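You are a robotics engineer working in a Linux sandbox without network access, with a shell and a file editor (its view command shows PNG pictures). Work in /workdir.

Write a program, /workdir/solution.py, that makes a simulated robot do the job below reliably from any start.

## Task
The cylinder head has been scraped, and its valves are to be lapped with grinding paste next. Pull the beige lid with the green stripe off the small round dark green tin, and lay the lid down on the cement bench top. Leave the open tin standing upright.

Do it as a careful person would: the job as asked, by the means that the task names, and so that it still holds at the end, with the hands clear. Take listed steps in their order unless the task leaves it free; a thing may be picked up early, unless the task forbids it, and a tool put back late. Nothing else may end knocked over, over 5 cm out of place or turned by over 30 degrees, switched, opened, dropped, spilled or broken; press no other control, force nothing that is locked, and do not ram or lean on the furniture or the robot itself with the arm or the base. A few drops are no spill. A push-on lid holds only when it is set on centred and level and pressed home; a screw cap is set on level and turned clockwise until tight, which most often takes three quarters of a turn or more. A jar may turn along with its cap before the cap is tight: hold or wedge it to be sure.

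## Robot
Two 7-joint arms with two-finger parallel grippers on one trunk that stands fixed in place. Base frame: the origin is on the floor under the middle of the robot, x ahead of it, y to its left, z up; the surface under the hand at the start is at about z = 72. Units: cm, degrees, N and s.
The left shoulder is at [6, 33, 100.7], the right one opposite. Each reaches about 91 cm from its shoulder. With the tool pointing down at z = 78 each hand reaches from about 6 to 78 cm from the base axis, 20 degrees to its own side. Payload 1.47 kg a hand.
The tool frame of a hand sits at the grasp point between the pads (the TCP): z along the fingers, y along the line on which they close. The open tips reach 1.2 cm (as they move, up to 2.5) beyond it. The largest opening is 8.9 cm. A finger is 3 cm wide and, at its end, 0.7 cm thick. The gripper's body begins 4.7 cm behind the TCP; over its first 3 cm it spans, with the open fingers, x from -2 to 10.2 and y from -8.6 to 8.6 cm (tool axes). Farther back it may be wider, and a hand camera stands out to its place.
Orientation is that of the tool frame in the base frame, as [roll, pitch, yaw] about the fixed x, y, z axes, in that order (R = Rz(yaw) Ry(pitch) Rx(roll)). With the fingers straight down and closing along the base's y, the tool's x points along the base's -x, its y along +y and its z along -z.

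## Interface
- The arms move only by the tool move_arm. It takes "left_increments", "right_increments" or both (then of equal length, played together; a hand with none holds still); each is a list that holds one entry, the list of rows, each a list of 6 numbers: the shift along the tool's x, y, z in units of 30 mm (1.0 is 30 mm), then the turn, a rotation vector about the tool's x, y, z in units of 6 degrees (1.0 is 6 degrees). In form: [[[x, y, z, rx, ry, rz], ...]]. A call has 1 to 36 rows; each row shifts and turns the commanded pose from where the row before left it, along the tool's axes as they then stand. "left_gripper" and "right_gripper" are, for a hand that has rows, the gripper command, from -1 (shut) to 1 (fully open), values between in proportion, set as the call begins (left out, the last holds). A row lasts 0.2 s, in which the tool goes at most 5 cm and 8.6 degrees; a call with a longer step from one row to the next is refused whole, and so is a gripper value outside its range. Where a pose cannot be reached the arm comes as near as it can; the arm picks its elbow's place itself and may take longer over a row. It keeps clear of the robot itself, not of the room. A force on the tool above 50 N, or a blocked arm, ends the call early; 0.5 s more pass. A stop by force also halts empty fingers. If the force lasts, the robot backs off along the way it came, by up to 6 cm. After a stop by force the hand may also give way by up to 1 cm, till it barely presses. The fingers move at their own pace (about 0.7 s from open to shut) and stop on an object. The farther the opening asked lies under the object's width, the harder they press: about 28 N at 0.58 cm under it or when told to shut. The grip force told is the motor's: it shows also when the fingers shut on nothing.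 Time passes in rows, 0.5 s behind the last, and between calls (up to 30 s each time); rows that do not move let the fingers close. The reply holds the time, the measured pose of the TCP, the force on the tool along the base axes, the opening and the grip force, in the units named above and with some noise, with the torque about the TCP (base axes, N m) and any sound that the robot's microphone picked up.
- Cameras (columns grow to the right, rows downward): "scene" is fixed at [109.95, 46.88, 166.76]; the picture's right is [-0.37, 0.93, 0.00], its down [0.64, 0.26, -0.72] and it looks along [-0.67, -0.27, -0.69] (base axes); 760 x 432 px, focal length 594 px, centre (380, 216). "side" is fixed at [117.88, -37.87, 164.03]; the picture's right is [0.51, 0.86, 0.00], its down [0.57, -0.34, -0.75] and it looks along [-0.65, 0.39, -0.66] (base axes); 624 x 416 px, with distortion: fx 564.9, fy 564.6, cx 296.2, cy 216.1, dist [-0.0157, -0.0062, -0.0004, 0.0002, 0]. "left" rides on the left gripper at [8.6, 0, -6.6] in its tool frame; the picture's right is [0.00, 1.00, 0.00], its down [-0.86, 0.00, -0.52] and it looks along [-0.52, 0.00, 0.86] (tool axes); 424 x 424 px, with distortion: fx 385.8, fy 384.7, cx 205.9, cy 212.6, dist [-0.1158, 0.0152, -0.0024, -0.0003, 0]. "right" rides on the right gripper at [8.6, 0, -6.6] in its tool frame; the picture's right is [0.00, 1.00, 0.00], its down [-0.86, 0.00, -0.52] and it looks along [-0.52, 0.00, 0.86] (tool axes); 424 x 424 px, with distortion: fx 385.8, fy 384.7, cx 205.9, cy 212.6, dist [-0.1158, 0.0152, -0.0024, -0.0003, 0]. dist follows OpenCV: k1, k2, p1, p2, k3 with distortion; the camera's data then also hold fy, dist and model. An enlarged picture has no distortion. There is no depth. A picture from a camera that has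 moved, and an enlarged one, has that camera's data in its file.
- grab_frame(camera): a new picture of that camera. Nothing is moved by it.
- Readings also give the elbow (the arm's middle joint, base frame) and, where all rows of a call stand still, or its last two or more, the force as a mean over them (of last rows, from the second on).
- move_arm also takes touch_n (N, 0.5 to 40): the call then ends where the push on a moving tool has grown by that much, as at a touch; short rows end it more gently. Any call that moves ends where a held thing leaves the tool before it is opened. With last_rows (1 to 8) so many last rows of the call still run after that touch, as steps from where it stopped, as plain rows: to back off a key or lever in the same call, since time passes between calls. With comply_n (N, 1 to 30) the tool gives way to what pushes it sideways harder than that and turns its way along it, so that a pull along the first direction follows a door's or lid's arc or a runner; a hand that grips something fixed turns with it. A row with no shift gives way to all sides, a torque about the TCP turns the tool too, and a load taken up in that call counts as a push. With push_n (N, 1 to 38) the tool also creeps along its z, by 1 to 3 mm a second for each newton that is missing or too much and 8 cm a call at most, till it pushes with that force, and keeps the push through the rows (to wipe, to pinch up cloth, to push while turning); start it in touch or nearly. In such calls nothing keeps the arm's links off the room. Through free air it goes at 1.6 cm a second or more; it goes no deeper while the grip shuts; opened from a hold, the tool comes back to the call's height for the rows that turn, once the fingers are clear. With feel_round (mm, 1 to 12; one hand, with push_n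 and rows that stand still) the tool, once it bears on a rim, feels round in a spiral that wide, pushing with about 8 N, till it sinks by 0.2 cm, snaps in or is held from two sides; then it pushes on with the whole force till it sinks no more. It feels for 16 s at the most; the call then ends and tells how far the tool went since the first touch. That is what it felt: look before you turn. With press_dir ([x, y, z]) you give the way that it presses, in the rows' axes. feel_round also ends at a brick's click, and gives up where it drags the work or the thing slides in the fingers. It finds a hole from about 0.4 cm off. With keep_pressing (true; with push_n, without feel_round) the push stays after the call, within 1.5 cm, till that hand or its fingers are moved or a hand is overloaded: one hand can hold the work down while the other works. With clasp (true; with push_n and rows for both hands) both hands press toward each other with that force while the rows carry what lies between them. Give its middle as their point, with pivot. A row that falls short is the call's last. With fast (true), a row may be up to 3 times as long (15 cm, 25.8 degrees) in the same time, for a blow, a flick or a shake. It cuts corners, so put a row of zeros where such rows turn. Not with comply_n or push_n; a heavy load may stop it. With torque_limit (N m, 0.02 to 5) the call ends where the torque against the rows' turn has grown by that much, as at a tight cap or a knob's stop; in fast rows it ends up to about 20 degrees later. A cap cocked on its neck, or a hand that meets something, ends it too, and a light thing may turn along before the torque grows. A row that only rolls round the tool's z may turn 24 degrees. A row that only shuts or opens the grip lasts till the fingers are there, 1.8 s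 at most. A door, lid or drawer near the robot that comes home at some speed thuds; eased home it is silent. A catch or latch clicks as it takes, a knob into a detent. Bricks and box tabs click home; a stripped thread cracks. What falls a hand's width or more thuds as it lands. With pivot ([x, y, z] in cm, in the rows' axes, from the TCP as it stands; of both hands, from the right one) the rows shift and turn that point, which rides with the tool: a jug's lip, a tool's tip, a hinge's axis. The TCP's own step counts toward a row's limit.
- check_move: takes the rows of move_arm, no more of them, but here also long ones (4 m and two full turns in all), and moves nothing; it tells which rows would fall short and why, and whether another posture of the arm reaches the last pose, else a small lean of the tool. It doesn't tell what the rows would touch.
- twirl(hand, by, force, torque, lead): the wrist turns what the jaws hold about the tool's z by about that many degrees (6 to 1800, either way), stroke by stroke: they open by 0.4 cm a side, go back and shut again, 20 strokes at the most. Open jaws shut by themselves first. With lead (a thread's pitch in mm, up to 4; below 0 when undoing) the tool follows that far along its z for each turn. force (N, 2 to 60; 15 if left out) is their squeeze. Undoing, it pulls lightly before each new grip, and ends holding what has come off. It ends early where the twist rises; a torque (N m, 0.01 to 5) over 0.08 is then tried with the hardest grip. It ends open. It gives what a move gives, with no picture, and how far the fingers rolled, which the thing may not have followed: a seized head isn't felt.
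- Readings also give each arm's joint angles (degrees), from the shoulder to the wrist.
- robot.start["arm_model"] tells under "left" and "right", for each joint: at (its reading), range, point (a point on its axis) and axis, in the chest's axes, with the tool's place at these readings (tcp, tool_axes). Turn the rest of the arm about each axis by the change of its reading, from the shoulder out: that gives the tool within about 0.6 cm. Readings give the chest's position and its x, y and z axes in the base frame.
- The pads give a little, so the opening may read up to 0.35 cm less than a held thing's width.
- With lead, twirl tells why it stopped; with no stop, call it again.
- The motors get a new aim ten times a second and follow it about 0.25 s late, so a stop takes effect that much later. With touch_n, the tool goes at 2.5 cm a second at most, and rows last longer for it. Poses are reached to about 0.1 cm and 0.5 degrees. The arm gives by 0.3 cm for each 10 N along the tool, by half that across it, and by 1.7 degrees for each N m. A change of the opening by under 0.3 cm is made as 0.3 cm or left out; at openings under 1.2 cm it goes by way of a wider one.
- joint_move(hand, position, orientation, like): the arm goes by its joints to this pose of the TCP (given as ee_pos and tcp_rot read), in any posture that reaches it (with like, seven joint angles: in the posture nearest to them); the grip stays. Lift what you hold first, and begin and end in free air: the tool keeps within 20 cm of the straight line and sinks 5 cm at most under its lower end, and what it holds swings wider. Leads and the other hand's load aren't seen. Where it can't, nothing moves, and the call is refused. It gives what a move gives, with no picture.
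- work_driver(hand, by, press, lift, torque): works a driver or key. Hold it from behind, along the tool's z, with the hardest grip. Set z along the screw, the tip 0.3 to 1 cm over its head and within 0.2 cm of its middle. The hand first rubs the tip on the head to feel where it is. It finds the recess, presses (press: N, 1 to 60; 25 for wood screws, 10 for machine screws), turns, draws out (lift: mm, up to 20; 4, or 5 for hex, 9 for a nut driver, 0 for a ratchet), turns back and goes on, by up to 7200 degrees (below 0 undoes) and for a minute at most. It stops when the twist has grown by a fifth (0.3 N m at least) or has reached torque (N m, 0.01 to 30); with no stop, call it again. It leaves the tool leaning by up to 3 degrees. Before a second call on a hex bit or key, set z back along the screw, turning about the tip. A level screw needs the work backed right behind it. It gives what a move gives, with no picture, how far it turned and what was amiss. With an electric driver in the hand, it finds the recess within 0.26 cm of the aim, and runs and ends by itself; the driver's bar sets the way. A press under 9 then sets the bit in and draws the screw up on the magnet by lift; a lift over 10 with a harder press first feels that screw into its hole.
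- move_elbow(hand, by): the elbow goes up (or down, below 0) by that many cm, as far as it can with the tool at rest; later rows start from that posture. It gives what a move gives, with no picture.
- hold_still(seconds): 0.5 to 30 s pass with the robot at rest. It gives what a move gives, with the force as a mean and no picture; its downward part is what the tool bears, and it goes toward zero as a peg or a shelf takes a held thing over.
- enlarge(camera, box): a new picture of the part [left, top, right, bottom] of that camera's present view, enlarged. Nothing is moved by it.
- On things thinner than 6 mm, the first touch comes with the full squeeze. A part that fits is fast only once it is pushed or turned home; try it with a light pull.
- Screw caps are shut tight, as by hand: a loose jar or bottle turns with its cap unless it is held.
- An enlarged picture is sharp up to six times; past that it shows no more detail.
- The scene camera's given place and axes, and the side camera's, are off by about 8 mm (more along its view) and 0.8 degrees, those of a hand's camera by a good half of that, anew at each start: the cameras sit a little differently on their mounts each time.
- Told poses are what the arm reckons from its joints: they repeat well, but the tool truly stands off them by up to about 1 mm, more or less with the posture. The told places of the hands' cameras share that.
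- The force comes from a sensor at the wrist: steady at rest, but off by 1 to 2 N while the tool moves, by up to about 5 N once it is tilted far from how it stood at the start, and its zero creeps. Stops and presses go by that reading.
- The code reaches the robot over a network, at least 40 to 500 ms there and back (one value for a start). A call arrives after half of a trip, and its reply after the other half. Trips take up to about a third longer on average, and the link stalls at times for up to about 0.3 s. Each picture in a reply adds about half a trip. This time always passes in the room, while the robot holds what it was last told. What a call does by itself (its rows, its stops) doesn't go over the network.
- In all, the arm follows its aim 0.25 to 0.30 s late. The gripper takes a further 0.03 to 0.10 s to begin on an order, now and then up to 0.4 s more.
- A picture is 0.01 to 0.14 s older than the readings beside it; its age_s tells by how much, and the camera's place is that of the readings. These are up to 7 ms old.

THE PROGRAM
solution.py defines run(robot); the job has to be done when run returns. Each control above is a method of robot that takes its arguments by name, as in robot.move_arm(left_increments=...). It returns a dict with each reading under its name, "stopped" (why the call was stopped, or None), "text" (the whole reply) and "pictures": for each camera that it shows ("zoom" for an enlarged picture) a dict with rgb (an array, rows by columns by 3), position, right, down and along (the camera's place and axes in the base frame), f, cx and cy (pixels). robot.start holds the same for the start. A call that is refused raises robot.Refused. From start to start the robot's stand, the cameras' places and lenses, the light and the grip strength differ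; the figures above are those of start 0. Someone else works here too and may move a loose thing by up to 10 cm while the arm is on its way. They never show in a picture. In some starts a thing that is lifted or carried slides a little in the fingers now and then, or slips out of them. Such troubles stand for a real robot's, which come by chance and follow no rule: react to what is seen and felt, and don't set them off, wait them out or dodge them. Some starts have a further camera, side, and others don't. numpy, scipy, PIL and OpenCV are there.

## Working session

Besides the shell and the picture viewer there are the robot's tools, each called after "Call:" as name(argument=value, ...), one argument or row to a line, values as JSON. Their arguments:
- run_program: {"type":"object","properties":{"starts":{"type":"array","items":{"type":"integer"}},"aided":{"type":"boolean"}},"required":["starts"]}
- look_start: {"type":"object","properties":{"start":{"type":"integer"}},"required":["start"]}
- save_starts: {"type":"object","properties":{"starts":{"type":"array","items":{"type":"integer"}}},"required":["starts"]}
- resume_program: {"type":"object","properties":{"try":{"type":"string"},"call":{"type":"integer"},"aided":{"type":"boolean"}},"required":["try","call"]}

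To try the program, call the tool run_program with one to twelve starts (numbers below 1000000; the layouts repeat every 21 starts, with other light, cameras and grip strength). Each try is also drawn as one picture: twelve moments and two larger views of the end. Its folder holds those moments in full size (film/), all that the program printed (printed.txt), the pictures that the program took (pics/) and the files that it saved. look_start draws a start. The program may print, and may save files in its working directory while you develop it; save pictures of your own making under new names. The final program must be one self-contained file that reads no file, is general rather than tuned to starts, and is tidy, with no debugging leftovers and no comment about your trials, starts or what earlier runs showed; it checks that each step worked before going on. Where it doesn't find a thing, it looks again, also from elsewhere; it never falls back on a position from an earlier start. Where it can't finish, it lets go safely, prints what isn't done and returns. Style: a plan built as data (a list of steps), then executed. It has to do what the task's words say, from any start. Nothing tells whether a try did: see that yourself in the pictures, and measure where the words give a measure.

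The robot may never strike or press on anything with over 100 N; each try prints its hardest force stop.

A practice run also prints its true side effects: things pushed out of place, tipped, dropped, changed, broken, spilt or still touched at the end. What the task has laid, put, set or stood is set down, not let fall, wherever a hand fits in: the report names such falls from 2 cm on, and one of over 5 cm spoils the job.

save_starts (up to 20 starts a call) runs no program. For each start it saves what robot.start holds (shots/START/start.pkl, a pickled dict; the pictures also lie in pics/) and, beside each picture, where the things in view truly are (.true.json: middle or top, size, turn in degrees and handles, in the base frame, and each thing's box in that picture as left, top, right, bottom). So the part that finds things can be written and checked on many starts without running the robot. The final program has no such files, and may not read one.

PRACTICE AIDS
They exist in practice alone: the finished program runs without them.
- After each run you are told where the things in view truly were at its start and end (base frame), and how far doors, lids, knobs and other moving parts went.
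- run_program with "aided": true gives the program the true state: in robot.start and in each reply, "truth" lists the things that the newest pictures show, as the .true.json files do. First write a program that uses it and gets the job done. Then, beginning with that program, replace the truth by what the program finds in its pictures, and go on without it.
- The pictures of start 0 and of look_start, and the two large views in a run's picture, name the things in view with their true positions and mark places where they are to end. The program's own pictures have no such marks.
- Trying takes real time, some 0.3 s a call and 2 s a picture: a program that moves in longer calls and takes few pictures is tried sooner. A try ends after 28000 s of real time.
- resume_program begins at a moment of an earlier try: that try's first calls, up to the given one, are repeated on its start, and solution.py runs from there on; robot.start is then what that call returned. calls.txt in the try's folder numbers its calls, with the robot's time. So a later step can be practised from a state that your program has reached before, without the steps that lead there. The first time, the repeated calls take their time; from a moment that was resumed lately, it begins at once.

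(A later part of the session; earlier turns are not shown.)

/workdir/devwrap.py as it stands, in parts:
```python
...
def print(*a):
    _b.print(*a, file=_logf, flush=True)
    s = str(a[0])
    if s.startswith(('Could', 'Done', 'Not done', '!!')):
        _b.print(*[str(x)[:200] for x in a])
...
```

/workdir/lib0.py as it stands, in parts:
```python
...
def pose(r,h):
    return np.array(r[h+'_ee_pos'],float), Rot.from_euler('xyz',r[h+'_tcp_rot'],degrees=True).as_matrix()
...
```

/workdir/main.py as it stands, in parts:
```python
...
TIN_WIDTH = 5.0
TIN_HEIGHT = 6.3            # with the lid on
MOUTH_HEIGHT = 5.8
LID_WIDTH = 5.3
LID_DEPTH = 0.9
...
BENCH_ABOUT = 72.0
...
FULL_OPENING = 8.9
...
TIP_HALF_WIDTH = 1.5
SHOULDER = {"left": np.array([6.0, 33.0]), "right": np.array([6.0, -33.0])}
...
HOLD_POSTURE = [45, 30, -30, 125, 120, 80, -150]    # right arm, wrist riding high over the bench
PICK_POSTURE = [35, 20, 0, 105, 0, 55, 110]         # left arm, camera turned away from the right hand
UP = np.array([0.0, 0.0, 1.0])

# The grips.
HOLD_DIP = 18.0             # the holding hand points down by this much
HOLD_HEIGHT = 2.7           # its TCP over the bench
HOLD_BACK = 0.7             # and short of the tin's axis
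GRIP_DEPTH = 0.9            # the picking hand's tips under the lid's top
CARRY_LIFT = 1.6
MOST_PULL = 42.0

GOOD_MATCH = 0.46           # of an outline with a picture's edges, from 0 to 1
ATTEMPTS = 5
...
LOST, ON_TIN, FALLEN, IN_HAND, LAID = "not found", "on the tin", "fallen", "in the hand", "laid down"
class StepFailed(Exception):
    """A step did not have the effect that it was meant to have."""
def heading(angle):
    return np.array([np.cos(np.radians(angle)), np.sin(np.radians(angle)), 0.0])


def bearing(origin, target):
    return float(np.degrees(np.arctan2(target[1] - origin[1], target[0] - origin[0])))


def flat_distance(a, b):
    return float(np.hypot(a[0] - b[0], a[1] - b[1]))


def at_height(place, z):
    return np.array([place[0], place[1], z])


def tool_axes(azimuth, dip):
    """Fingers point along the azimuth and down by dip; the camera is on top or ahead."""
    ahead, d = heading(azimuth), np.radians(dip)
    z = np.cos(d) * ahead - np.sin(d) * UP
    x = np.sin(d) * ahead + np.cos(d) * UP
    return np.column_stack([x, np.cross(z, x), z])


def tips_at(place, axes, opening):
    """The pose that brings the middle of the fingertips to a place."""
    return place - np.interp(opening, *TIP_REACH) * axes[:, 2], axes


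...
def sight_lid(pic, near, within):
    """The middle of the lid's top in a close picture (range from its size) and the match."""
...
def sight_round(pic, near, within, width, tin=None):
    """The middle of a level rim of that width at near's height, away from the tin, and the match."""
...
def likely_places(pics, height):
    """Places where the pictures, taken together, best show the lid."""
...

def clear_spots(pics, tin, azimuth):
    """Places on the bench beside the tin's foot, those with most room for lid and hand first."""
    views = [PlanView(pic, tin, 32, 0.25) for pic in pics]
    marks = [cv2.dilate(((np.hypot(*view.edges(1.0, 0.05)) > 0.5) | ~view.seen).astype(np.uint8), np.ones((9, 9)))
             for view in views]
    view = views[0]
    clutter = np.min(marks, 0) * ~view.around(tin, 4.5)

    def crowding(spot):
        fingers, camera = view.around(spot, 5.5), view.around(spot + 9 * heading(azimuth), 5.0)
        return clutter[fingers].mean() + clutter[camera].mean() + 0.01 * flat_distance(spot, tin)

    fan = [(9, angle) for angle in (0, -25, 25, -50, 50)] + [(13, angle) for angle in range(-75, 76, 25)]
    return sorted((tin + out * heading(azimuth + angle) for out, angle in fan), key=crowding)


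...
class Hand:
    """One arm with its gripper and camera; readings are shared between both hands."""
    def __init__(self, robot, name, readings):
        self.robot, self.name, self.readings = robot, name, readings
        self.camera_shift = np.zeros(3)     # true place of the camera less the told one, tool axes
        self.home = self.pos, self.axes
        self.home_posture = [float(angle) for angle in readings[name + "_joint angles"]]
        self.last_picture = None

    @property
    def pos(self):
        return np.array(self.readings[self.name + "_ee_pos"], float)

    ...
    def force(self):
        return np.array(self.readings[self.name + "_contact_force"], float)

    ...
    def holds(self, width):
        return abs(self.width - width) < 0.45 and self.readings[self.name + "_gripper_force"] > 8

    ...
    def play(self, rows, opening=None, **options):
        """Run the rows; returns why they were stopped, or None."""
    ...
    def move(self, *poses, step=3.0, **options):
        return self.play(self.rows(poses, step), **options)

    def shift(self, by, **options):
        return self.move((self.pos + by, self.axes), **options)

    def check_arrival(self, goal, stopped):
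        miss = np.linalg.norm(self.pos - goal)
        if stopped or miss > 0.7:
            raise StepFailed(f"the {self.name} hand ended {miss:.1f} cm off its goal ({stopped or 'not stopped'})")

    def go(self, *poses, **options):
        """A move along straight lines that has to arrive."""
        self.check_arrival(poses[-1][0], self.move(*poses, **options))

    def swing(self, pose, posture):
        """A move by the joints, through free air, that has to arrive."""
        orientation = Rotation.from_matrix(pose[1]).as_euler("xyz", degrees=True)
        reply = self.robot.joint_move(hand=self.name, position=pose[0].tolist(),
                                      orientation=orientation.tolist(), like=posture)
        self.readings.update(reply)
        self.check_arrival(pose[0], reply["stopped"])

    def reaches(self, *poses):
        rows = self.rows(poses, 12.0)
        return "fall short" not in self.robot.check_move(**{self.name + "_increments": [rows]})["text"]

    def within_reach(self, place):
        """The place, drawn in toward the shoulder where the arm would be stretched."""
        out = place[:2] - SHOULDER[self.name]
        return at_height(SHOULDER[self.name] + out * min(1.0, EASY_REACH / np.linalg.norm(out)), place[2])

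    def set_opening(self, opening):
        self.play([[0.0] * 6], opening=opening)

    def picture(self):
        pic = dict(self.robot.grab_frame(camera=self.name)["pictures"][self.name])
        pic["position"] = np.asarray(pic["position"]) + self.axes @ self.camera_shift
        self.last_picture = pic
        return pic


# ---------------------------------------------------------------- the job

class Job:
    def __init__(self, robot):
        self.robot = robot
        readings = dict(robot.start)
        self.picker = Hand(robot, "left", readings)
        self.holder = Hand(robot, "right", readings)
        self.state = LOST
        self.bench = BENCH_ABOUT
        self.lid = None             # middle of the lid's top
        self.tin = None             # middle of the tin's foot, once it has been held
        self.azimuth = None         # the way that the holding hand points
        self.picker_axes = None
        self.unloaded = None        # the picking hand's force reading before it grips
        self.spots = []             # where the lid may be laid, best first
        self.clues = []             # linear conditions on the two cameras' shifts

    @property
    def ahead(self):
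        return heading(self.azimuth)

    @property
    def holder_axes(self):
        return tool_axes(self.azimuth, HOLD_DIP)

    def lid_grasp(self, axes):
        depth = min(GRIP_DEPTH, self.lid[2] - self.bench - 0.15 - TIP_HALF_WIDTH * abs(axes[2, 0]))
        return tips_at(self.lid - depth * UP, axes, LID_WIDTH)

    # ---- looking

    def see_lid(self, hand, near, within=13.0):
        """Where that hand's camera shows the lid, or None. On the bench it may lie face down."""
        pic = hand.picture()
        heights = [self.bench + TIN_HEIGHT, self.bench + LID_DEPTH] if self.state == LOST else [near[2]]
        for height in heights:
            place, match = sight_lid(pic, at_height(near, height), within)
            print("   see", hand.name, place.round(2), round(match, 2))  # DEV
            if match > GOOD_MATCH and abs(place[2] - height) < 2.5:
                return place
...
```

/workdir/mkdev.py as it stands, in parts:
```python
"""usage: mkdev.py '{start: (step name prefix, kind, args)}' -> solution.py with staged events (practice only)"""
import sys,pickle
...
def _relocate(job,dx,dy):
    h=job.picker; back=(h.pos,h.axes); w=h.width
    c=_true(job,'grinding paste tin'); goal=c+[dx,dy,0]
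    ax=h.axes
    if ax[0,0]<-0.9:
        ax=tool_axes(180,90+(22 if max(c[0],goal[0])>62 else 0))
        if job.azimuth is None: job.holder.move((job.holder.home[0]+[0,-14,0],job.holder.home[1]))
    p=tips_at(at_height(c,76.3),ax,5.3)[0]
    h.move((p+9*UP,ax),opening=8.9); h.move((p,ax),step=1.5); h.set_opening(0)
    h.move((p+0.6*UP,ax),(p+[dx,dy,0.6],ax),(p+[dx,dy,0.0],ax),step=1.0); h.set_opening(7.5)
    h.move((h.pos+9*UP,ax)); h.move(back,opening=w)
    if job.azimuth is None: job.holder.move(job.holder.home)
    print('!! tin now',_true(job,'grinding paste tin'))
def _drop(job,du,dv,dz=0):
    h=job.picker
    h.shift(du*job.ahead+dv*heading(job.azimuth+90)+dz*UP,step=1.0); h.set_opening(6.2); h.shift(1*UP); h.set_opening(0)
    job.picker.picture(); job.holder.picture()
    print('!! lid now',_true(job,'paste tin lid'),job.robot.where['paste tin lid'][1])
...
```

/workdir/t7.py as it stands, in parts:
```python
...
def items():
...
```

```bash
cd /workdir && cp main.py main_v2.py && python - <<'EOF'
s=open('main.py').read()
def rep(a,b):
    global s
    assert s.count(a)==1,(s.count(a),a)
    s=s.replace(a,b)
head=s[:s.index("# ---------------------------------------------------------------- the job")]
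s=head
rep('''PICK_POSTURE = [35, 20, 0, 105, 0, 55, 110]         # left arm, camera turned away from the right hand
''','''PICK_POSTURE = [35, 20, 0, 105, 0, 55, 22]          # left arm, fingers down, camera ahead
''')
rep('''HOLD_DIP = 18.0             # the holding hand points down by this much
HOLD_HEIGHT = 2.7           # its TCP over the bench
''','''ACROSS = 90.0               # the holding hand points to the robot's left
HOLD_DIP = 21.0             # and down by this much
HOLD_HEIGHT = 3.1           # its TCP over the bench
''')
rep('''GRIP_DEPTH = 0.9            # the picking hand's tips under the lid's top
''','''PICK_LEAN = 13.0            # the picking hand leans away from it
GRIP_DEPTH = 0.9            # its tips under the lid's top
''')
rep('''MOST_PULL = 42.0
''','''MOST_PULL = 42.0
LOOK_HEIGHT = 29.0
''')
rep('''def tips_at(''','''AHEAD = heading(ACROSS)
HOLD_AXES = tool_axes(ACROSS, HOLD_DIP)
LOOK_AXES = tool_axes(-180, 90)


def pick_posture(azimuth):
    return PICK_POSTURE[:6] + [PICK_POSTURE[6] + azimuth]


def tips_at(''')
rep("def clear_spots(pics, tin, azimuth):","def clear_spots(pics, tin):")
rep("spot + 9 * heading(azimuth)","spot + 9 * AHEAD")
rep("heading(azimuth + angle)","heading(ACROSS + angle)")
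old=s[s.index("    def check_arrival("):s.index("    def reaches(")]
rep(old,'''    def go(self, *poses, **options):
        """A move that has to arrive."""
        stopped = self.move(*poses, **options)
        miss = np.linalg.norm(self.pos - poses[-1][0])
        if stopped or miss > 0.7:
            raise StepFailed(f"the {self.name} hand ended {miss:.1f} cm off its goal ({stopped or 'not stopped'})")

    def swing(self, pose, posture):
        """A move by the joints through free air; where no way is found, by a higher place."""
        orientation = Rotation.from_matrix(pose[1]).as_euler("xyz", degrees=True).tolist()
        for rise in (0, 5, 10):
            try:
                reply = self.robot.joint_move(hand=self.name, position=(pose[0] + rise * UP).tolist(),
                                              orientation=orientation, like=posture)
            except self.robot.Refused:
                continue
            self.readings.update(reply)
            if reply["stopped"]:
                raise StepFailed(reply["stopped"])
            return self.go(pose)
        raise StepFailed(f"the {self.name} arm finds no way to its goal")

    def rise_to(self, z):
        self.shift(max(z - self.pos[2], 0.0) * UP, step=2.0)

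''')
rep('''        self.home = self.pos, self.axes
''','''        self.side = np.sign(SHOULDER[name][1])
        self.home = self.pos, self.axes
''')
rep("        self.last_picture = None\n","")
rep("        self.last_picture = pic\n","")
s+='''# ---------------------------------------------------------------- the job

class Job:
    def __init__(self, robot):
        self.robot = robot
        self.readings = dict(robot.start)
        self.picker = Hand(robot, "left", self.readings)
        self.holder = Hand(robot, "right", self.readings)
        self.state = LOST
        self.bench = BENCH_ABOUT
        self.lid = None             # middle of the lid's top
        self.tin = None             # middle of the tin's foot, once it has been held
        self.pick_axes = None
        self.unloaded = None        # the picking hand's force reading before it grips
        self.spots = []             # where the lid may be laid, best first
        self.clues = []             # linear conditions on the two cameras' shifts

    # ---- looking

    def see_lid(self, hand, near, within=13.0):
        """Where that hand's camera shows the lid's top, or None. On the bench it may lie face down."""
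        pic = hand.picture()
        place, match = sight_lid(pic, near, within)
        print("   see", hand.name, place.round(2), round(match, 2))  # DEV
        if match > GOOD_MATCH and abs(place[2] - near[2]) < 2.5:
            return place
        if near[2] < self.bench + TIN_HEIGHT / 2:
            place, match = sight_round(pic, near, within, LID_WIDTH, self.tin)
            print("   round", hand.name, place.round(2), round(match, 2))  # DEV
            if match > GOOD_MATCH:
                return place
        return None

    def follow_lid(self, *hands, drift=12.0):
        """Bring the lid's place up to date from the first of these hands' cameras that shows it."""
        for hand in hands:
            place = self.see_lid(hand, self.lid, drift + 1.5)
            if place is not None and flat_distance(place, self.lid) < drift:
                self.lid = at_height(place, self.lid[2])
                return
        raise StepFailed("the lid is no longer seen where it was")

    def places_to_search(self, heights):
        if self.lid is not None:
            yield self.lid
        pics = [self.robot.grab_frame(camera=name)["pictures"][name] for name in self.robot.start["pictures"]]
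        for height in heights:
            yield from likely_places(pics, height)
        yield from ((x, y) for y in (0, 22, -22) for x in (56, 44, 68))

    def lookouts(self, place):
        """Each hand in turn, the nearer first, brought to look down at the place from its own side."""
        for hand in sorted((self.picker, self.holder), key=lambda hand: -hand.side * place[1]):
            y = hand.side * max(hand.side * place[1], 11)
            hand.move((hand.within_reach(np.array([place[0] - 8, y, self.bench + LOOK_HEIGHT])), LOOK_AXES))
            yield hand

    def all_views(self, place):
        """The hands as they stand, and then from elsewhere."""
        yield from (self.picker, self.holder)
        self.draw_back()
        yield from self.lookouts(place)

    def add_clue(self, matrix, misfit):
        """Refit the cameras' shifts, given that matrix @ (their change) should equal misfit."""
        if np.linalg.norm(misfit) > 3.5:
            raise StepFailed("the sightings of the lid disagree")
        shifts = np.concatenate([self.picker.camera_shift, self.holder.camera_shift])
        self.clues.append((matrix, misfit + matrix @ shifts))
        a, b = (np.concatenate(part) for part in zip(*self.clues))
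        shifts = np.linalg.solve(a.T @ a + 0.04 * np.eye(6), a.T @ b)
        self.picker.camera_shift, self.holder.camera_shift = shifts[:3], shifts[3:]
        print("   shifts", shifts.round(2))  # DEV

    def compare_cameras(self):
        from_above, from_side = self.see_lid(self.picker, self.lid), self.see_lid(self.holder, self.lid)
        if from_above is not None and from_side is not None:
            self.add_clue(np.hstack([self.picker.axes, -self.holder.axes]), from_side - from_above)

    # ---- gripping

    def lid_grasp(self):
        room = self.lid[2] - self.bench - 0.15 - TIP_HALF_WIDTH * abs(self.pick_axes[2, 0])
        return tips_at(self.lid - min(GRIP_DEPTH, room) * UP, self.pick_axes, LID_WIDTH)

    def choose_lean(self, azimuth, least):
        """Lean the picking hand by that much, or further where its reach asks for it."""
        for lean in (least, least + 9, least + 18):
            self.pick_axes = tool_axes(azimuth, 90 + lean)
            grasp, axes = self.lid_grasp()
            if self.picker.reaches((grasp + 6 * UP, axes), (grasp, axes)):
                return
        raise StepFailed("the left hand does not reach the lid")

    # ---- steps

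    def find_lid(self):
        heights = {ON_TIN: self.bench + TIN_HEIGHT}
        if self.tin is not None:
            heights[FALLEN] = self.bench + LID_DEPTH
        for place in self.places_to_search(heights.values()):
            for hand in self.lookouts(place):
                for state, height in heights.items():
                    seen = self.see_lid(hand, at_height(place, height))
                    if seen is not None:
                        self.lid, self.state = at_height(seen, height), state
                        return
        raise StepFailed("no picture shows the lid")

    def bring_hands(self):
        aside = np.array([self.lid[0] - 8, max(self.lid[1], 0) + 14, self.bench + LOOK_HEIGHT])
        self.picker.swing((self.picker.within_reach(aside), LOOK_AXES), pick_posture(-180))
        self.holder.swing((self.lid - 13 * AHEAD + 11 * UP, HOLD_AXES), HOLD_POSTURE)
        self.follow_lid(self.holder, self.picker)

    def choose_spots(self):
        self.spots = clear_spots([self.holder.picture(), self.picker.picture()], at_height(self.lid, self.bench))
        print("   spots", np.round(self.spots[:3], 1).tolist())  # DEV

    def match_cameras(self):
        """Both hands sight the lid, the left one turned two ways, which tells how their cameras sit."""
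        over = self.picker.within_reach(self.lid + 13 * UP)
        self.holder.go((self.lid - 13 * AHEAD + 4 * UP, HOLD_AXES))
        self.picker.go((over, LOOK_AXES))
        self.compare_cameras()
        self.picker.swing((over, tool_axes(ACROSS, 90 + PICK_LEAN)), pick_posture(ACROSS))
        self.compare_cameras()
        self.follow_lid(self.picker, self.holder, drift=2.5)

    def feel_lid(self):
        seen = self.see_lid(self.holder, self.lid, 3.0)
        self.choose_lean(ACROSS, PICK_LEAN)
        self.picker.go(tips_at(self.lid + 3.5 * UP, self.pick_axes, 2.0), opening=2.0)
        self.follow_lid(self.holder, self.picker, drift=1.5)
        touched = self.picker.shift(-5.5 * UP, step=0.3, touch_n=3)
        height = self.picker.lowest - 0.1
        self.picker.go(tips_at(self.lid + 7 * UP, self.pick_axes, 2.0))
        if not touched or abs(height - self.lid[2]) > 1.8:
            raise StepFailed("the fingers did not meet the lid")
        if seen is not None:
            self.add_clue(np.hstack([np.zeros(3), self.holder.axes[2]])[None], np.array([height - seen[2]]))
        self.lid[2] = height
        if self.tin is None:
            self.bench = height - TIN_HEIGHT
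        print("   height", height)  # DEV

    def hold_tin(self):
        for back in (7.0, 3.5, 0.0):
            self.follow_lid(self.holder, self.picker, drift=1.5)
            grasp = at_height(self.lid - HOLD_BACK * AHEAD, self.bench + HOLD_HEIGHT)
            self.holder.go((grasp - back * HOLD_AXES[:, 2], HOLD_AXES), step=1.0, touch_n=6)
        self.holder.set_opening(0.0)
        if not self.holder.holds(TIN_WIDTH):
            raise StepFailed("the right hand does not hold the tin")
        self.follow_lid(self.holder, self.picker, drift=2.5)
        self.tin = at_height(self.holder.pos + ((self.lid - self.holder.pos) @ AHEAD) * AHEAD, self.bench)
        if flat_distance(self.lid, self.tin) < 0.6:     # the jaws centre the tin better than a picture does
            self.lid = at_height(self.tin, self.lid[2])
        print("   tin", self.tin)  # DEV

    def grip_lid(self):
        grasp, axes = self.lid_grasp()
        self.picker.go((grasp + 3 * UP, axes), opening=6.9, step=2.0, touch_n=8)
        self.picker.go((grasp, axes), step=0.5, touch_n=5)
        self.unloaded = self.picker.force
        self.picker.set_opening(0.0)
        if not self.picker.holds(LID_WIDTH):
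            raise StepFailed("the left hand does not hold the lid")

    def pull_lid(self):
        """Pull in short strokes until the lid pops off, or keeps rising without a load."""
        seat, gap = self.picker.pos[2], self.picker.pos[2] - self.holder.pos[2]
        stroke = [[*(self.picker.axes.T @ UP * 0.2 / 3.0).tolist(), 0.0, 0.0, 0.0]] * 2
        slack_strokes = 0
        for _ in range(16):
            slid = self.picker.pos[2] - self.holder.pos[2] - gap
            stopped = self.picker.play(stroke)
            load = self.unloaded[2] - self.picker.force[2]
            if stopped or not (self.picker.holds(LID_WIDTH) and self.holder.holds(TIN_WIDTH)):
                raise StepFailed("a grip gave way")
            if load > MOST_PULL:
                break
            slack_strokes = slack_strokes + 1 if load < 2.5 else 0
            if slack_strokes == 3 or (slack_strokes and "pop" in self.readings["text"]):
                self.state = IN_HAND
                self.picker.rise_to(seat + slid + CARRY_LIFT)
                return
        raise StepFailed("the lid stays on")

    def pick_up_lid(self):
        """Take a fallen lid from the bench, with the jaws closing across the line to the tin."""
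        away = bearing(self.tin, self.lid)
        azimuth = (away + 40) % 180 - 40
        self.holder.move(self.holder.home)
        self.picker.swing((self.picker.within_reach(self.lid + 18 * UP), tool_axes(azimuth, 90)),
                          pick_posture(azimuth))
        self.follow_lid(self.picker, drift=2.5)
        self.choose_lean(azimuth, 0)
        self.picker.go(tips_at(self.lid + 7 * UP, self.pick_axes, LID_WIDTH), touch_n=8)
        self.follow_lid(self.picker, drift=1.5)
        self.grip_lid()
        self.state = IN_HAND
        self.picker.shift(CARRY_LIFT * UP, step=0.5)
        self.spots = [at_height(self.lid + out * heading(away), self.bench) for out in (2.0, 0.0)]

    def lay_lid(self):
        axes, carry = self.pick_axes, self.picker.pos[2]
        for spot in self.spots:
            down = tips_at(spot, axes, LID_WIDTH)[0]
            over = at_height(down, carry)
            if not self.picker.reaches((over, axes), (down, axes)):
                continue
            blocked = self.picker.move((over, axes), (down + 1.5 * UP, axes), step=1.0, touch_n=5)
            touched = not blocked and self.picker.shift(-2.2 * UP, step=0.25, touch_n=3)
            if not self.picker.holds(LID_WIDTH):
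                raise StepFailed("the lid has slipped out of the fingers")
            if touched:
                self.picker.set_opening(6.6)
                self.lid, self.state = spot + LID_DEPTH * UP, LAID
                self.picker.rise_to(self.bench + 14)
                return
            self.picker.rise_to(carry)
        raise StepFailed("there is no free spot for the lid")

    def release_tin(self):
        if self.holder.holds(TIN_WIDTH):
            self.holder.shift(-1.5 * UP, step=0.1, touch_n=2.5)
        if self.holder.pos[2] < self.bench + 9:
            self.holder.set_opening(FULL_OPENING)
            self.holder.shift(-8 * self.holder.axes[:, 2], step=1.5)
            self.holder.go((self.holder.pos + 10 * UP, self.holder.axes))

    def confirm_lid(self):
        for hand in self.all_views(self.lid):
            place = self.see_lid(hand, self.lid)
            if place is not None and abs(place[2] - self.lid[2]) < 1.5:
                return
        self.state = LOST
        raise StepFailed("no picture shows it lying flat")

    def confirm_tin(self):
        mouth = self.tin + MOUTH_HEIGHT * UP
        for hand in self.all_views(mouth):
            place, match = sight_round(hand.picture(), mouth, 2.0, TIN_WIDTH)
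            print("   mouth", hand.name, place.round(2), round(match, 2))  # DEV
            if match > GOOD_MATCH:
                return
        raise StepFailed("no picture shows its open mouth")

    def draw_back(self):
        for hand in (self.picker, self.holder):
            hand.rise_to(self.bench + 21)
        for hand in (self.holder, self.picker):
            hand.swing(hand.home, hand.home_posture)
            hand.set_opening(FULL_OPENING)

    def let_go(self):
        """Set down whatever is held, open the hands and take them back to where they began."""
        if self.picker.holds(LID_WIDTH):
            if self.state == ON_TIN:                    # the tin hangs by its lid and goes down with it
                self.holder.set_opening(FULL_OPENING)
            self.picker.shift(-9 * UP, step=0.4, touch_n=3)
        if self.picker.width > 3:
            self.picker.set_opening(self.picker.width + 1.3)
        if self.state != LAID:
            self.state = LOST
        self.picker.rise_to(self.bench + 21)
        self.release_tin()
        self.draw_back()


# A step is carried out when the lid is in the state named. After a failure the robot lets go
# and the plan is run again from the top.
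Step = namedtuple("Step", "name when action")

PLAN = [
    Step("find the lid", LOST, Job.find_lid),
    Step("bring the hands to the tin", ON_TIN, Job.bring_hands),
    Step("choose clear spots for the lid", ON_TIN, Job.choose_spots),
    Step("match the hands' cameras", ON_TIN, Job.match_cameras),
    Step("feel the lid's height", ON_TIN, Job.feel_lid),
    Step("hold the tin", ON_TIN, Job.hold_tin),
    Step("grip the lid", ON_TIN, Job.grip_lid),
    Step("pull the lid off", ON_TIN, Job.pull_lid),
    Step("pick the fallen lid up", FALLEN, Job.pick_up_lid),
    Step("lay the lid down", IN_HAND, Job.lay_lid),
    Step("let go of the tin", LAID, Job.release_tin),
    Step("confirm that the lid lies on the bench", LAID, Job.confirm_lid),
    Step("confirm that the tin stands upright", LAID, Job.confirm_tin),
]


def run(robot):
    job = Job(robot)
    for _ in range(ATTEMPTS):
        try:
            for step in PLAN:
                if step.when == job.state:
                    print("==", step.name)  # DEV
                    step.action(job)
            print("Done: the lid lies on the bench and the open tin stands upright.")
            return
        except (StepFailed, robot.Refused) as trouble:
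            print(f"Could not {step.name}: {trouble}")
        try:
            job.let_go()
        except (StepFailed, robot.Refused) as trouble:
            print(f"Could not draw the hands back: {trouble}")
    print("Not done: " + "; ".join(left.name for left in PLAN[PLAN.index(step):]
                                   if left is step or left.when != FALLEN) + ".")
'''
open('main.py','w').write(s)
m=open('mkdev.py').read()
m=m.replace("if job.azimuth is None:","if job.state == LOST:").replace("du*job.ahead+dv*heading(job.azimuth+90)","du*AHEAD+dv*heading(180)")
open('mkdev.py','w').write(m)
EOF
python -c "import main" && python mkdev.py "{22:('find','move',(9.5,0)),25:('find','move',(7,-7)),23:('find','move',(-5,-8.6)),0:('find','move',(0,-10)),8:('lay','drop',(2.8,0)),1:('lay','drop',(0,0)),10:('feel','move',(6,5)),3:('hold','move',(-4,2))}"
```

```text
(no output)
```

Call:
run_program(
  starts=[22,25,23,0,8,1,10,3],
  aided=true,
)

```text
start 22: the program ran to its end; ended at 212 s after 153 calls; force stops 0; side effects: paste tin was pushed out of place; picture: runs/011_start22/film.png
truly, at the start (base frame, cm): grinding paste tin middle [61.0, 1.0, 74.9], turned -90.0 degrees; cement bench top top [63.0, 1.0, 72.0], turned -90.0 degrees; small exhaust valve middle [51.9, -19.0, 72.7], turned -90.0 degrees; large intake valve middle [51.9, 21.0, 72.8], turned -90.0 degrees; paste tin lid middle [61.0, 1.0, 77.9], turned -90.0 degrees; lapping stick middle [77.0, -29.1, 72.9], turned -90.0 degrees; cylinder head middle [72.5, 37.5, 77.0], turned -90.0 degrees; small rag middle [94.8, -25.4, 89.8], its own corners [[88.7, -22.3, 89.1], [90.9, -29.7, 87.7], [100.9, -28.4, 90.9], [99.0, -20.5, 90.1]], 79% lying open; narrow oily rag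 middle [96.7, -15.4, 90.1], its own corners [[89.1, -16.5, 88.7], [96.2, -23.1, 89.6], [103.7, -14.7, 92.1], [96.3, -8.1, 91.6]], 76% lying open
truly, at the end (base frame, cm): grinding paste tin middle [70.4, 1.0, 74.9], turned -89.0 degrees; cement bench top top [63.0, 1.0, 72.0], turned -90.0 degrees; small exhaust valve middle [51.9, -19.0, 72.7], turned -90.0 degrees; large intake valve middle [51.9, 21.0, 72.8], turned -90.0 degrees; lapping stick middle [77.0, -29.1, 72.9], turned -90.0 degrees; cylinder head middle [72.5, 37.5, 77.0], turned -90.0 degrees; small rag middle [94.8, -25.4, 89.8], its own corners [[88.7, -22.3, 89.1], [90.9, -29.7, 87.7], [100.9, -28.4, 90.9], [99.0, -20.5, 90.1]], 79% lying open; paste tin lid middle [74.5, 8.4, 72.4], turned -90.0 degrees; narrow oily rag middle [96.7, -15.4, 90.1], its own corners [[89.1, -16.5, 88.7], [96.2, -23.1, 89.6], [103.7, -14.7, 92.1], [96.3, -8.1, 91.6]], 76% lying open
!! tin now [70.5  1.  74.9]
Could not lay the lid down: the lid has slipped out of the fingers
Could not pick the fallen lid up: the left hand does not reach the lid
Could not pick the fallen lid up: the left hand does not reach the lid
Could not pick the fallen lid up: the left hand does not reach the lid
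Could not pick the fallen lid up: the left hand does not reach the lid
Not done: pick the fallen lid up; lay the lid down; let go of the tin; confirm that the lid lies on the bench; confirm that the tin stands upright.

start 25: the program ran to its end; ended at 110 s after 66 calls; force stops 0; side effects: paste tin was pushed out of place; picture: runs/011_start25/film.png
truly, at the start (base frame, cm): grinding paste tin middle [61.0, 1.0, 74.9], turned -90.0 degrees; cement bench top top [63.0, 1.0, 72.0], turned -90.0 degrees; large intake valve middle [51.9, 21.0, 72.8], turned -90.0 degrees; small exhaust valve middle [51.9, -19.0, 72.7], turned -90.0 degrees; paste tin lid middle [61.0, 1.0, 77.9], turned -90.0 degrees; cylinder head middle [72.5, 37.5, 77.0], turned -90.0 degrees
truly, at the end (base frame, cm): grinding paste tin middle [68.0, -5.9, 74.9], turned -90.0 degrees; cement bench top top [63.0, 1.0, 72.0], turned -90.0 degrees; paste tin lid middle [71.6, 1.7, 72.4], turned -90.0 degrees; small exhaust valve middle [51.9, -19.0, 72.7], turned -90.0 degrees; T-handle scraper middle [98.2, 4.9, 91.4], turned 177.0 degrees; split pin middle [87.7, 10.5, 72.1], turned -152.0 degrees; lapping stick middle [77.0, -29.1, 72.9], turned -90.0 degrees; cream-handled pick middle [98.5, 2.3, 91.3], turned -6.0 degrees; large intake valve middle [51.9, 21.0, 72.8], turned -90.0 degrees; narrow oily rag middle [96.7, -15.4, 90.1], its own corners [[89.1, -16.5, 88.7], [96.2, -23.1, 89.6], [103.7, -14.7, 92.1], [96.3, -8.1, 91.6]], 76% lying open; small rag middle [94.8, -25.4, 89.8], its own corners [[88.7, -22.3, 89.1], [90.9, -29.7, 87.7], [100.9, -28.4, 90.9], [99.0, -20.5, 90.1]], 79% lying open; low wooden stool middle [103.2, 14.3, 81.5],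 turned -90.0 degrees; cylinder head middle [72.5, 37.5, 77.0], turned -90.0 degrees; engine crankcase middle [104.4, -16.3, 87.9], turned -90.0 degrees
!! tin now [68.  -5.9 74.9]
Done: the lid lies on the bench and the open tin stands upright.

start 23: the program ran to its end; ended at 93 s after 65 calls; force stops 0; side effects: paste tin was pushed out of place; picture: runs/011_start23/film.png
truly, at the start (base frame, cm): grinding paste tin middle [56.0, 1.0, 74.9], turned -90.0 degrees; cement bench top top [58.0, 1.0, 72.0], turned -90.0 degrees; small exhaust valve middle [46.9, -19.0, 72.7], turned -90.0 degrees; large intake valve middle [46.9, 21.0, 72.8], turned -90.0 degrees; paste tin lid middle [56.0, 1.0, 77.9], turned -90.0 degrees; cylinder head middle [67.5, 37.5, 77.0], turned -90.0 degrees; lapping stick middle [72.0, -29.1, 72.9], turned -90.0 degrees
truly, at the end (base frame, cm): grinding paste tin middle [51.0, -7.6, 74.9], turned -90.0 degrees; cement bench top top [58.0, 1.0, 72.0], turned -90.0 degrees; paste tin lid middle [46.9, 0.8, 72.4], turned -90.0 degrees; small exhaust valve middle [46.7, -17.6, 72.7], turned -75.0 degrees; large intake valve middle [46.9, 21.0, 72.8], turned -90.0 degrees; lapping stick middle [72.0, -29.1, 72.9], turned -90.0 degrees; small rag middle [89.8, -25.4, 89.8], its own corners [[83.7, -22.3, 89.1], [85.9, -29.7, 87.7], [95.9, -28.4, 90.9], [94.0, -20.5, 90.1]], 79% lying open; narrow oily rag middle [91.7, -15.4, 90.1], its own corners [[84.1, -16.5, 88.7], [91.2, -23.1, 89.6], [98.7, -14.7, 92.1], [91.3, -8.1, 91.6]], 76% lying open; T-handle scraper middle [93.2, 4.9, 91.4], turned 177.0 degrees; cylinder head middle [67.5, 37.5, 77.0], turned -90.0 degrees; cream-handled pick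 middle [93.5, 2.3, 91.3], turned -6.0 degrees
!! tin now [51.  -7.7 75. ]
Done: the lid lies on the bench and the open tin stands upright.

start 0: the program ran to its end; ended at 92 s after 66 calls; force stops 0; side effects: paste tin was pushed out of place; picture: runs/011_start0/film.png
truly, at the start (base frame, cm): grinding paste tin middle [51.0, 1.0, 74.9], turned -90.0 degrees; cement bench top top [53.0, 1.0, 72.0], turned -90.0 degrees; small exhaust valve middle [41.9, -19.0, 72.7], turned -90.0 degrees; large intake valve middle [41.9, 21.0, 72.8], turned -90.0 degrees; paste tin lid middle [51.0, 1.0, 77.9], turned -90.0 degrees; cylinder head middle [62.5, 37.5, 77.0], turned -90.0 degrees; lapping stick middle [67.0, -29.1, 72.9], turned -90.0 degrees; T-handle scraper middle [88.2, 4.9, 91.4], turned 177.0 degrees; small rag middle [84.8, -25.4, 89.8], its own corners [[78.7, -22.3, 89.1], [80.9, -29.7, 87.7], [90.9, -28.4, 90.9], [89.0, -20.5, 90.1]], 79% lying open
truly, at the end (base frame, cm): grinding paste tin middle [50.9, -9.1, 74.9], turned -90.0 degrees; cement bench top top [53.0, 1.0, 72.0], turned -90.0 degrees; paste tin lid middle [58.2, -3.8, 72.4], turned -90.0 degrees; small exhaust valve middle [41.9, -19.0, 72.7], turned -90.0 degrees; lapping stick middle [67.0, -29.1, 72.9], turned -90.0 degrees; T-handle scraper middle [88.2, 4.9, 91.4], turned 177.0 degrees; cream-handled pick middle [88.5, 2.3, 91.3], turned -6.0 degrees; large intake valve middle [41.9, 21.0, 72.8], turned -90.0 degrees; narrow oily rag middle [86.7, -15.4, 90.1], its own corners [[79.1, -16.5, 88.7], [86.2, -23.1, 89.6], [93.7, -14.7, 92.1], [86.3, -8.1, 91.6]], 76% lying open; small rag middle [84.8, -25.4, 89.8], its own corners [[78.7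, -22.3, 89.1], [80.9, -29.7, 87.7], [90.9, -28.4, 90.9], [89.0, -20.5, 90.1]], 79% lying open; low wooden stool middle [93.2, 14.3, 81.5], turned -90.0 degrees; engine crankcase middle [94.4, -16.3, 87.9], turned -90.0 degrees; cylinder head middle [62.5, 37.5, 77.0], turned -90.0 degrees; large oily rag middle [98.0, -18.9, 93.0], its own corners [[90.7, -28.1, 89.7], [101.8, -29.9, 89.6], [110.3, -8.8, 92.7], [88.6, -13.8, 90.6]], 29% lying open
!! tin now [50.9 -9.1 74.9]
Done: the lid lies on the bench and the open tin stands upright.

start 8: the program ran to its end; ended at 131 s after 87 calls; force stops 0; side effects: none; picture: runs/011_start8/film.png
truly, at the start (base frame, cm): grinding paste tin middle [56.0, 1.0, 74.9], turned -90.0 degrees; cement bench top top [58.0, 1.0, 72.0], turned -90.0 degrees; large intake valve middle [46.9, 21.0, 72.8], turned -90.0 degrees; paste tin lid middle [56.0, 1.0, 77.9], turned -90.0 degrees; small exhaust valve middle [46.9, -19.0, 72.7], turned -90.0 degrees; cylinder head middle [67.5, 37.5, 77.0], turned -90.0 degrees; T-handle scraper middle [93.2, 4.9, 91.4], turned 177.0 degrees; lapping stick middle [72.0, -29.1, 72.9], turned -90.0 degrees; split pin middle [82.7, 10.5, 72.1], turned -152.0 degrees; cream-handled pick middle [93.5, 2.3, 91.3], turned -6.0 degrees; small rag middle [89.8, -25.3, 89.8], its own corners [[83.7, -22.3, 89.1], [85.9, -29.7, 87.7], [95.9, -28.4, 90.9], [94.0, -20.5, 90.1]], 79% lying open; low wooden stool middle [98.2, 14.3, 81.5], turned -90.0 degrees
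truly, at the end (base frame, cm): grinding paste tin middle [56.0, 1.0, 74.9], turned -90.0 degrees; cement bench top top [58.0, 1.0, 72.0], turned -90.0 degrees; paste tin lid middle [56.0, 14.5, 72.4], turned 85.0 degrees; large intake valve middle [46.9, 21.0, 72.8], turned -90.0 degrees; cylinder head middle [67.5, 37.5, 77.0], turned -90.0 degrees; small exhaust valve middle [46.9, -19.0, 72.7], turned -90.0 degrees; T-handle scraper middle [93.2, 4.9, 91.4], turned 177.0 degrees; lapping stick middle [72.0, -29.1, 72.9], turned -90.0 degrees; cream-handled pick middle [93.5, 2.3, 91.3], turned -6.0 degrees; low wooden stool middle [98.2, 14.3, 81.5], turned -90.0 degrees; small rag middle [89.8, -25.3, 89.8], its own corners [[83.7, -22.3, 89.1], [85.9, -29.7, 87.7], [95.9, -28.4, 90.9], [94.0, -20.5, 90.1]], 79% lying open
!! lid now [56.  12.4 72.5] 180
Could not lay the lid down: the lid has slipped out of the fingers
Done: the lid lies on the bench and the open tin stands upright.

start 1: the program ran to its end; ended at 192 s after 115 calls; force stops 0; side effects: none; picture: runs/011_start1/film.png
truly, at the start (base frame, cm): grinding paste tin middle [61.0, 1.0, 74.9], turned -90.0 degrees; cement bench top top [63.0, 1.0, 72.0], turned -90.0 degrees; small exhaust valve middle [51.9, -19.0, 72.7], turned -90.0 degrees; large intake valve middle [51.9, 21.0, 72.8], turned -90.0 degrees; paste tin lid middle [61.0, 1.0, 77.9], turned -90.0 degrees; cylinder head middle [72.5, 37.5, 77.0], turned -90.0 degrees
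truly, at the end (base frame, cm): grinding paste tin middle [61.1, 1.0, 74.9], turned -91.0 degrees; cement bench top top [63.0, 1.0, 72.0], turned -90.0 degrees; paste tin lid middle [65.0, 9.0, 72.4], turned -91.0 degrees; large intake valve middle [51.9, 21.0, 72.8], turned -90.0 degrees; small exhaust valve middle [51.9, -19.0, 72.7], turned -90.0 degrees; split pin middle [87.7, 10.5, 72.1], turned -152.0 degrees; T-handle scraper middle [98.2, 4.9, 91.4], turned 177.0 degrees; cylinder head middle [72.5, 37.5, 77.0], turned -90.0 degrees; lapping stick middle [77.0, -29.1, 72.9], turned -90.0 degrees; cream-handled pick middle [98.5, 2.3, 91.3], turned -6.0 degrees; narrow oily rag middle [96.7, -15.4, 90.1], its own corners [[89.1, -16.5, 88.7], [96.2, -23.1, 89.6], [103.7, -14.7, 92.1], [96.3, -8.1, 91.6]], 76% lying open; small rag middle [94.8, -25.4, 89.8], its own corners [[88.7, -22.3, 89.1], [90.9, -29.7, 87.7], [100.9, -28.4, 90.9], [99.0, -20.5, 90.1]], 79% lying open; low wooden stool middle [103.2, 14.3, 81.5], turned -90.0 degrees
!! lid now [61.1  1.  78. ] 0
Could not lay the lid down: the lid has slipped out of the fingers
Done: the lid lies on the bench and the open tin stands upright.

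start 10: the program ran to its end; ended at 165 s after 95 calls; force stops 0; side effects: paste tin was pushed out of place; picture: runs/011_start10/film.png
truly, at the start (base frame, cm): grinding paste tin middle [56.0, 1.0, 74.9], turned -90.0 degrees; cement bench top top [58.0, 1.0, 72.0], turned -90.0 degrees; large intake valve middle [46.9, 21.0, 72.8], turned -90.0 degrees; small exhaust valve middle [46.9, -19.0, 72.7], turned -90.0 degrees; paste tin lid middle [56.0, 1.0, 77.9], turned -90.0 degrees; cylinder head middle [67.5, 37.5, 77.0], turned -90.0 degrees; lapping stick middle [72.0, -29.1, 72.9], turned -90.0 degrees; small rag middle [89.8, -25.4, 89.8], its own corners [[83.7, -22.3, 89.1], [85.9, -29.7, 87.7], [95.9, -28.4, 90.9], [94.0, -20.5, 90.1]], 79% lying open; narrow oily rag middle [91.7, -15.4, 90.1], its own corners [[84.1, -16.5, 88.7], [91.2, -23.1, 89.6], [98.7, -14.7, 92.1], [91.3, -8.1, 91.6]], 76% lying open; T-handle scraper middle [93.2, 4.9, 91.4], turned 177.0 degrees; split pin middle [82.7, 10.5, 72.1], turned -152.0 degrees
truly, at the end (base frame, cm): grinding paste tin middle [62.0, 5.9, 74.9], turned -90.0 degrees; cement bench top top [58.0, 1.0, 72.0], turned -90.0 degrees; paste tin lid middle [61.9, 15.1, 72.4], turned -90.0 degrees; large intake valve middle [46.9, 21.0, 72.8], turned -90.0 degrees; cylinder head middle [67.5, 37.5, 77.0], turned -90.0 degrees; small exhaust valve middle [46.9, -19.0, 72.7], turned -90.0 degrees; T-handle scraper middle [93.2, 4.9, 91.4], turned 177.0 degrees; cream-handled pick middle [93.5, 2.3, 91.3], turned -6.0 degrees; lapping stick middle [72.0, -29.1, 72.9], turned -90.0 degrees; narrow oily rag middle [91.7, -15.4, 90.1], its own corners [[84.1, -16.5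, 88.7], [91.2, -23.1, 89.6], [98.7, -14.7, 92.1], [91.3, -8.1, 91.6]], 76% lying open; low wooden stool middle [98.2, 14.3, 81.5], turned -90.0 degrees; small rag middle [89.8, -25.4, 89.8], its own corners [[83.7, -22.3, 89.1], [85.9, -29.7, 87.7], [95.9, -28.4, 90.9], [94.0, -20.5, 90.1]], 79% lying open; engine crankcase middle [99.4, -16.3, 87.9], turned -90.0 degrees; large oily rag middle [103.0, -18.9, 93.0], its own corners [[95.7, -28.1, 89.7], [106.8, -29.9, 89.6], [115.3, -8.8, 92.7], [93.6, -13.8, 90.6]], 29% lying open
!! tin now [61.9  5.9 74.9]
Could not feel the lid's height: the lid is no longer seen where it was
Done: the lid lies on the bench and the open tin stands upright.

start 3: the program ran to its end; ended at 130 s after 100 calls; force stops 0; side effects: none; picture: runs/011_start3/film.png
truly, at the start (base frame, cm): grinding paste tin middle [51.0, 1.0, 74.9], turned -90.0 degrees; cement bench top top [53.0, 1.0, 72.0], turned -90.0 degrees; large intake valve middle [41.9, 21.0, 72.8], turned -90.0 degrees; paste tin lid middle [51.0, 1.0, 77.9], turned -90.0 degrees; small exhaust valve middle [41.9, -19.0, 72.7], turned -90.0 degrees; cylinder head middle [62.5, 37.5, 77.0], turned -90.0 degrees; lapping stick middle [67.0, -29.1, 72.9], turned -90.0 degrees; T-handle scraper middle [88.2, 4.9, 91.4], turned 177.0 degrees; small rag middle [84.8, -25.4, 89.8], its own corners [[78.7, -22.3, 89.1], [80.9, -29.7, 87.7], [90.9, -28.4, 90.9], [89.0, -20.5, 90.1]], 79% lying open
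truly, at the end (base frame, cm): grinding paste tin middle [46.8, 2.9, 74.9], turned -90.0 degrees; cement bench top top [53.0, 1.0, 72.0], turned -90.0 degrees; paste tin lid middle [53.8, 8.6, 72.4], turned -90.0 degrees; large intake valve middle [41.9, 21.0, 72.8], turned -90.0 degrees; small exhaust valve middle [41.9, -19.0, 72.7], turned -90.0 degrees; T-handle scraper middle [88.2, 4.9, 91.4], turned 177.0 degrees; cylinder head middle [62.5, 37.5, 77.0], turned -90.0 degrees; cream-handled pick middle [88.5, 2.3, 91.3], turned -6.0 degrees; lapping stick middle [67.0, -29.1, 72.9], turned -90.0 degrees; low wooden stool middle [93.2, 14.3, 81.5], turned -90.0 degrees; narrow oily rag middle [86.7, -15.4, 90.1], its own corners [[79.1, -16.5, 88.7], [86.2, -23.1, 89.6], [93.7, -14.7, 92.1], [86.3, -8.1, 91.6]], 76% lying open; small rag middle [84.8, -25.4, 89.8], its own corners [[78.7, -22.3, 89.1], [80.9, -29.7, 87.7], [90.9, -28.4, 90.9], [89.0, -20.5, 90.1]], 79% lying open
!! tin now [47.  3. 75.]
Could not hold the tin: the lid is no longer seen where it was
Done: the lid lies on the bench and the open tin stands upright.
```

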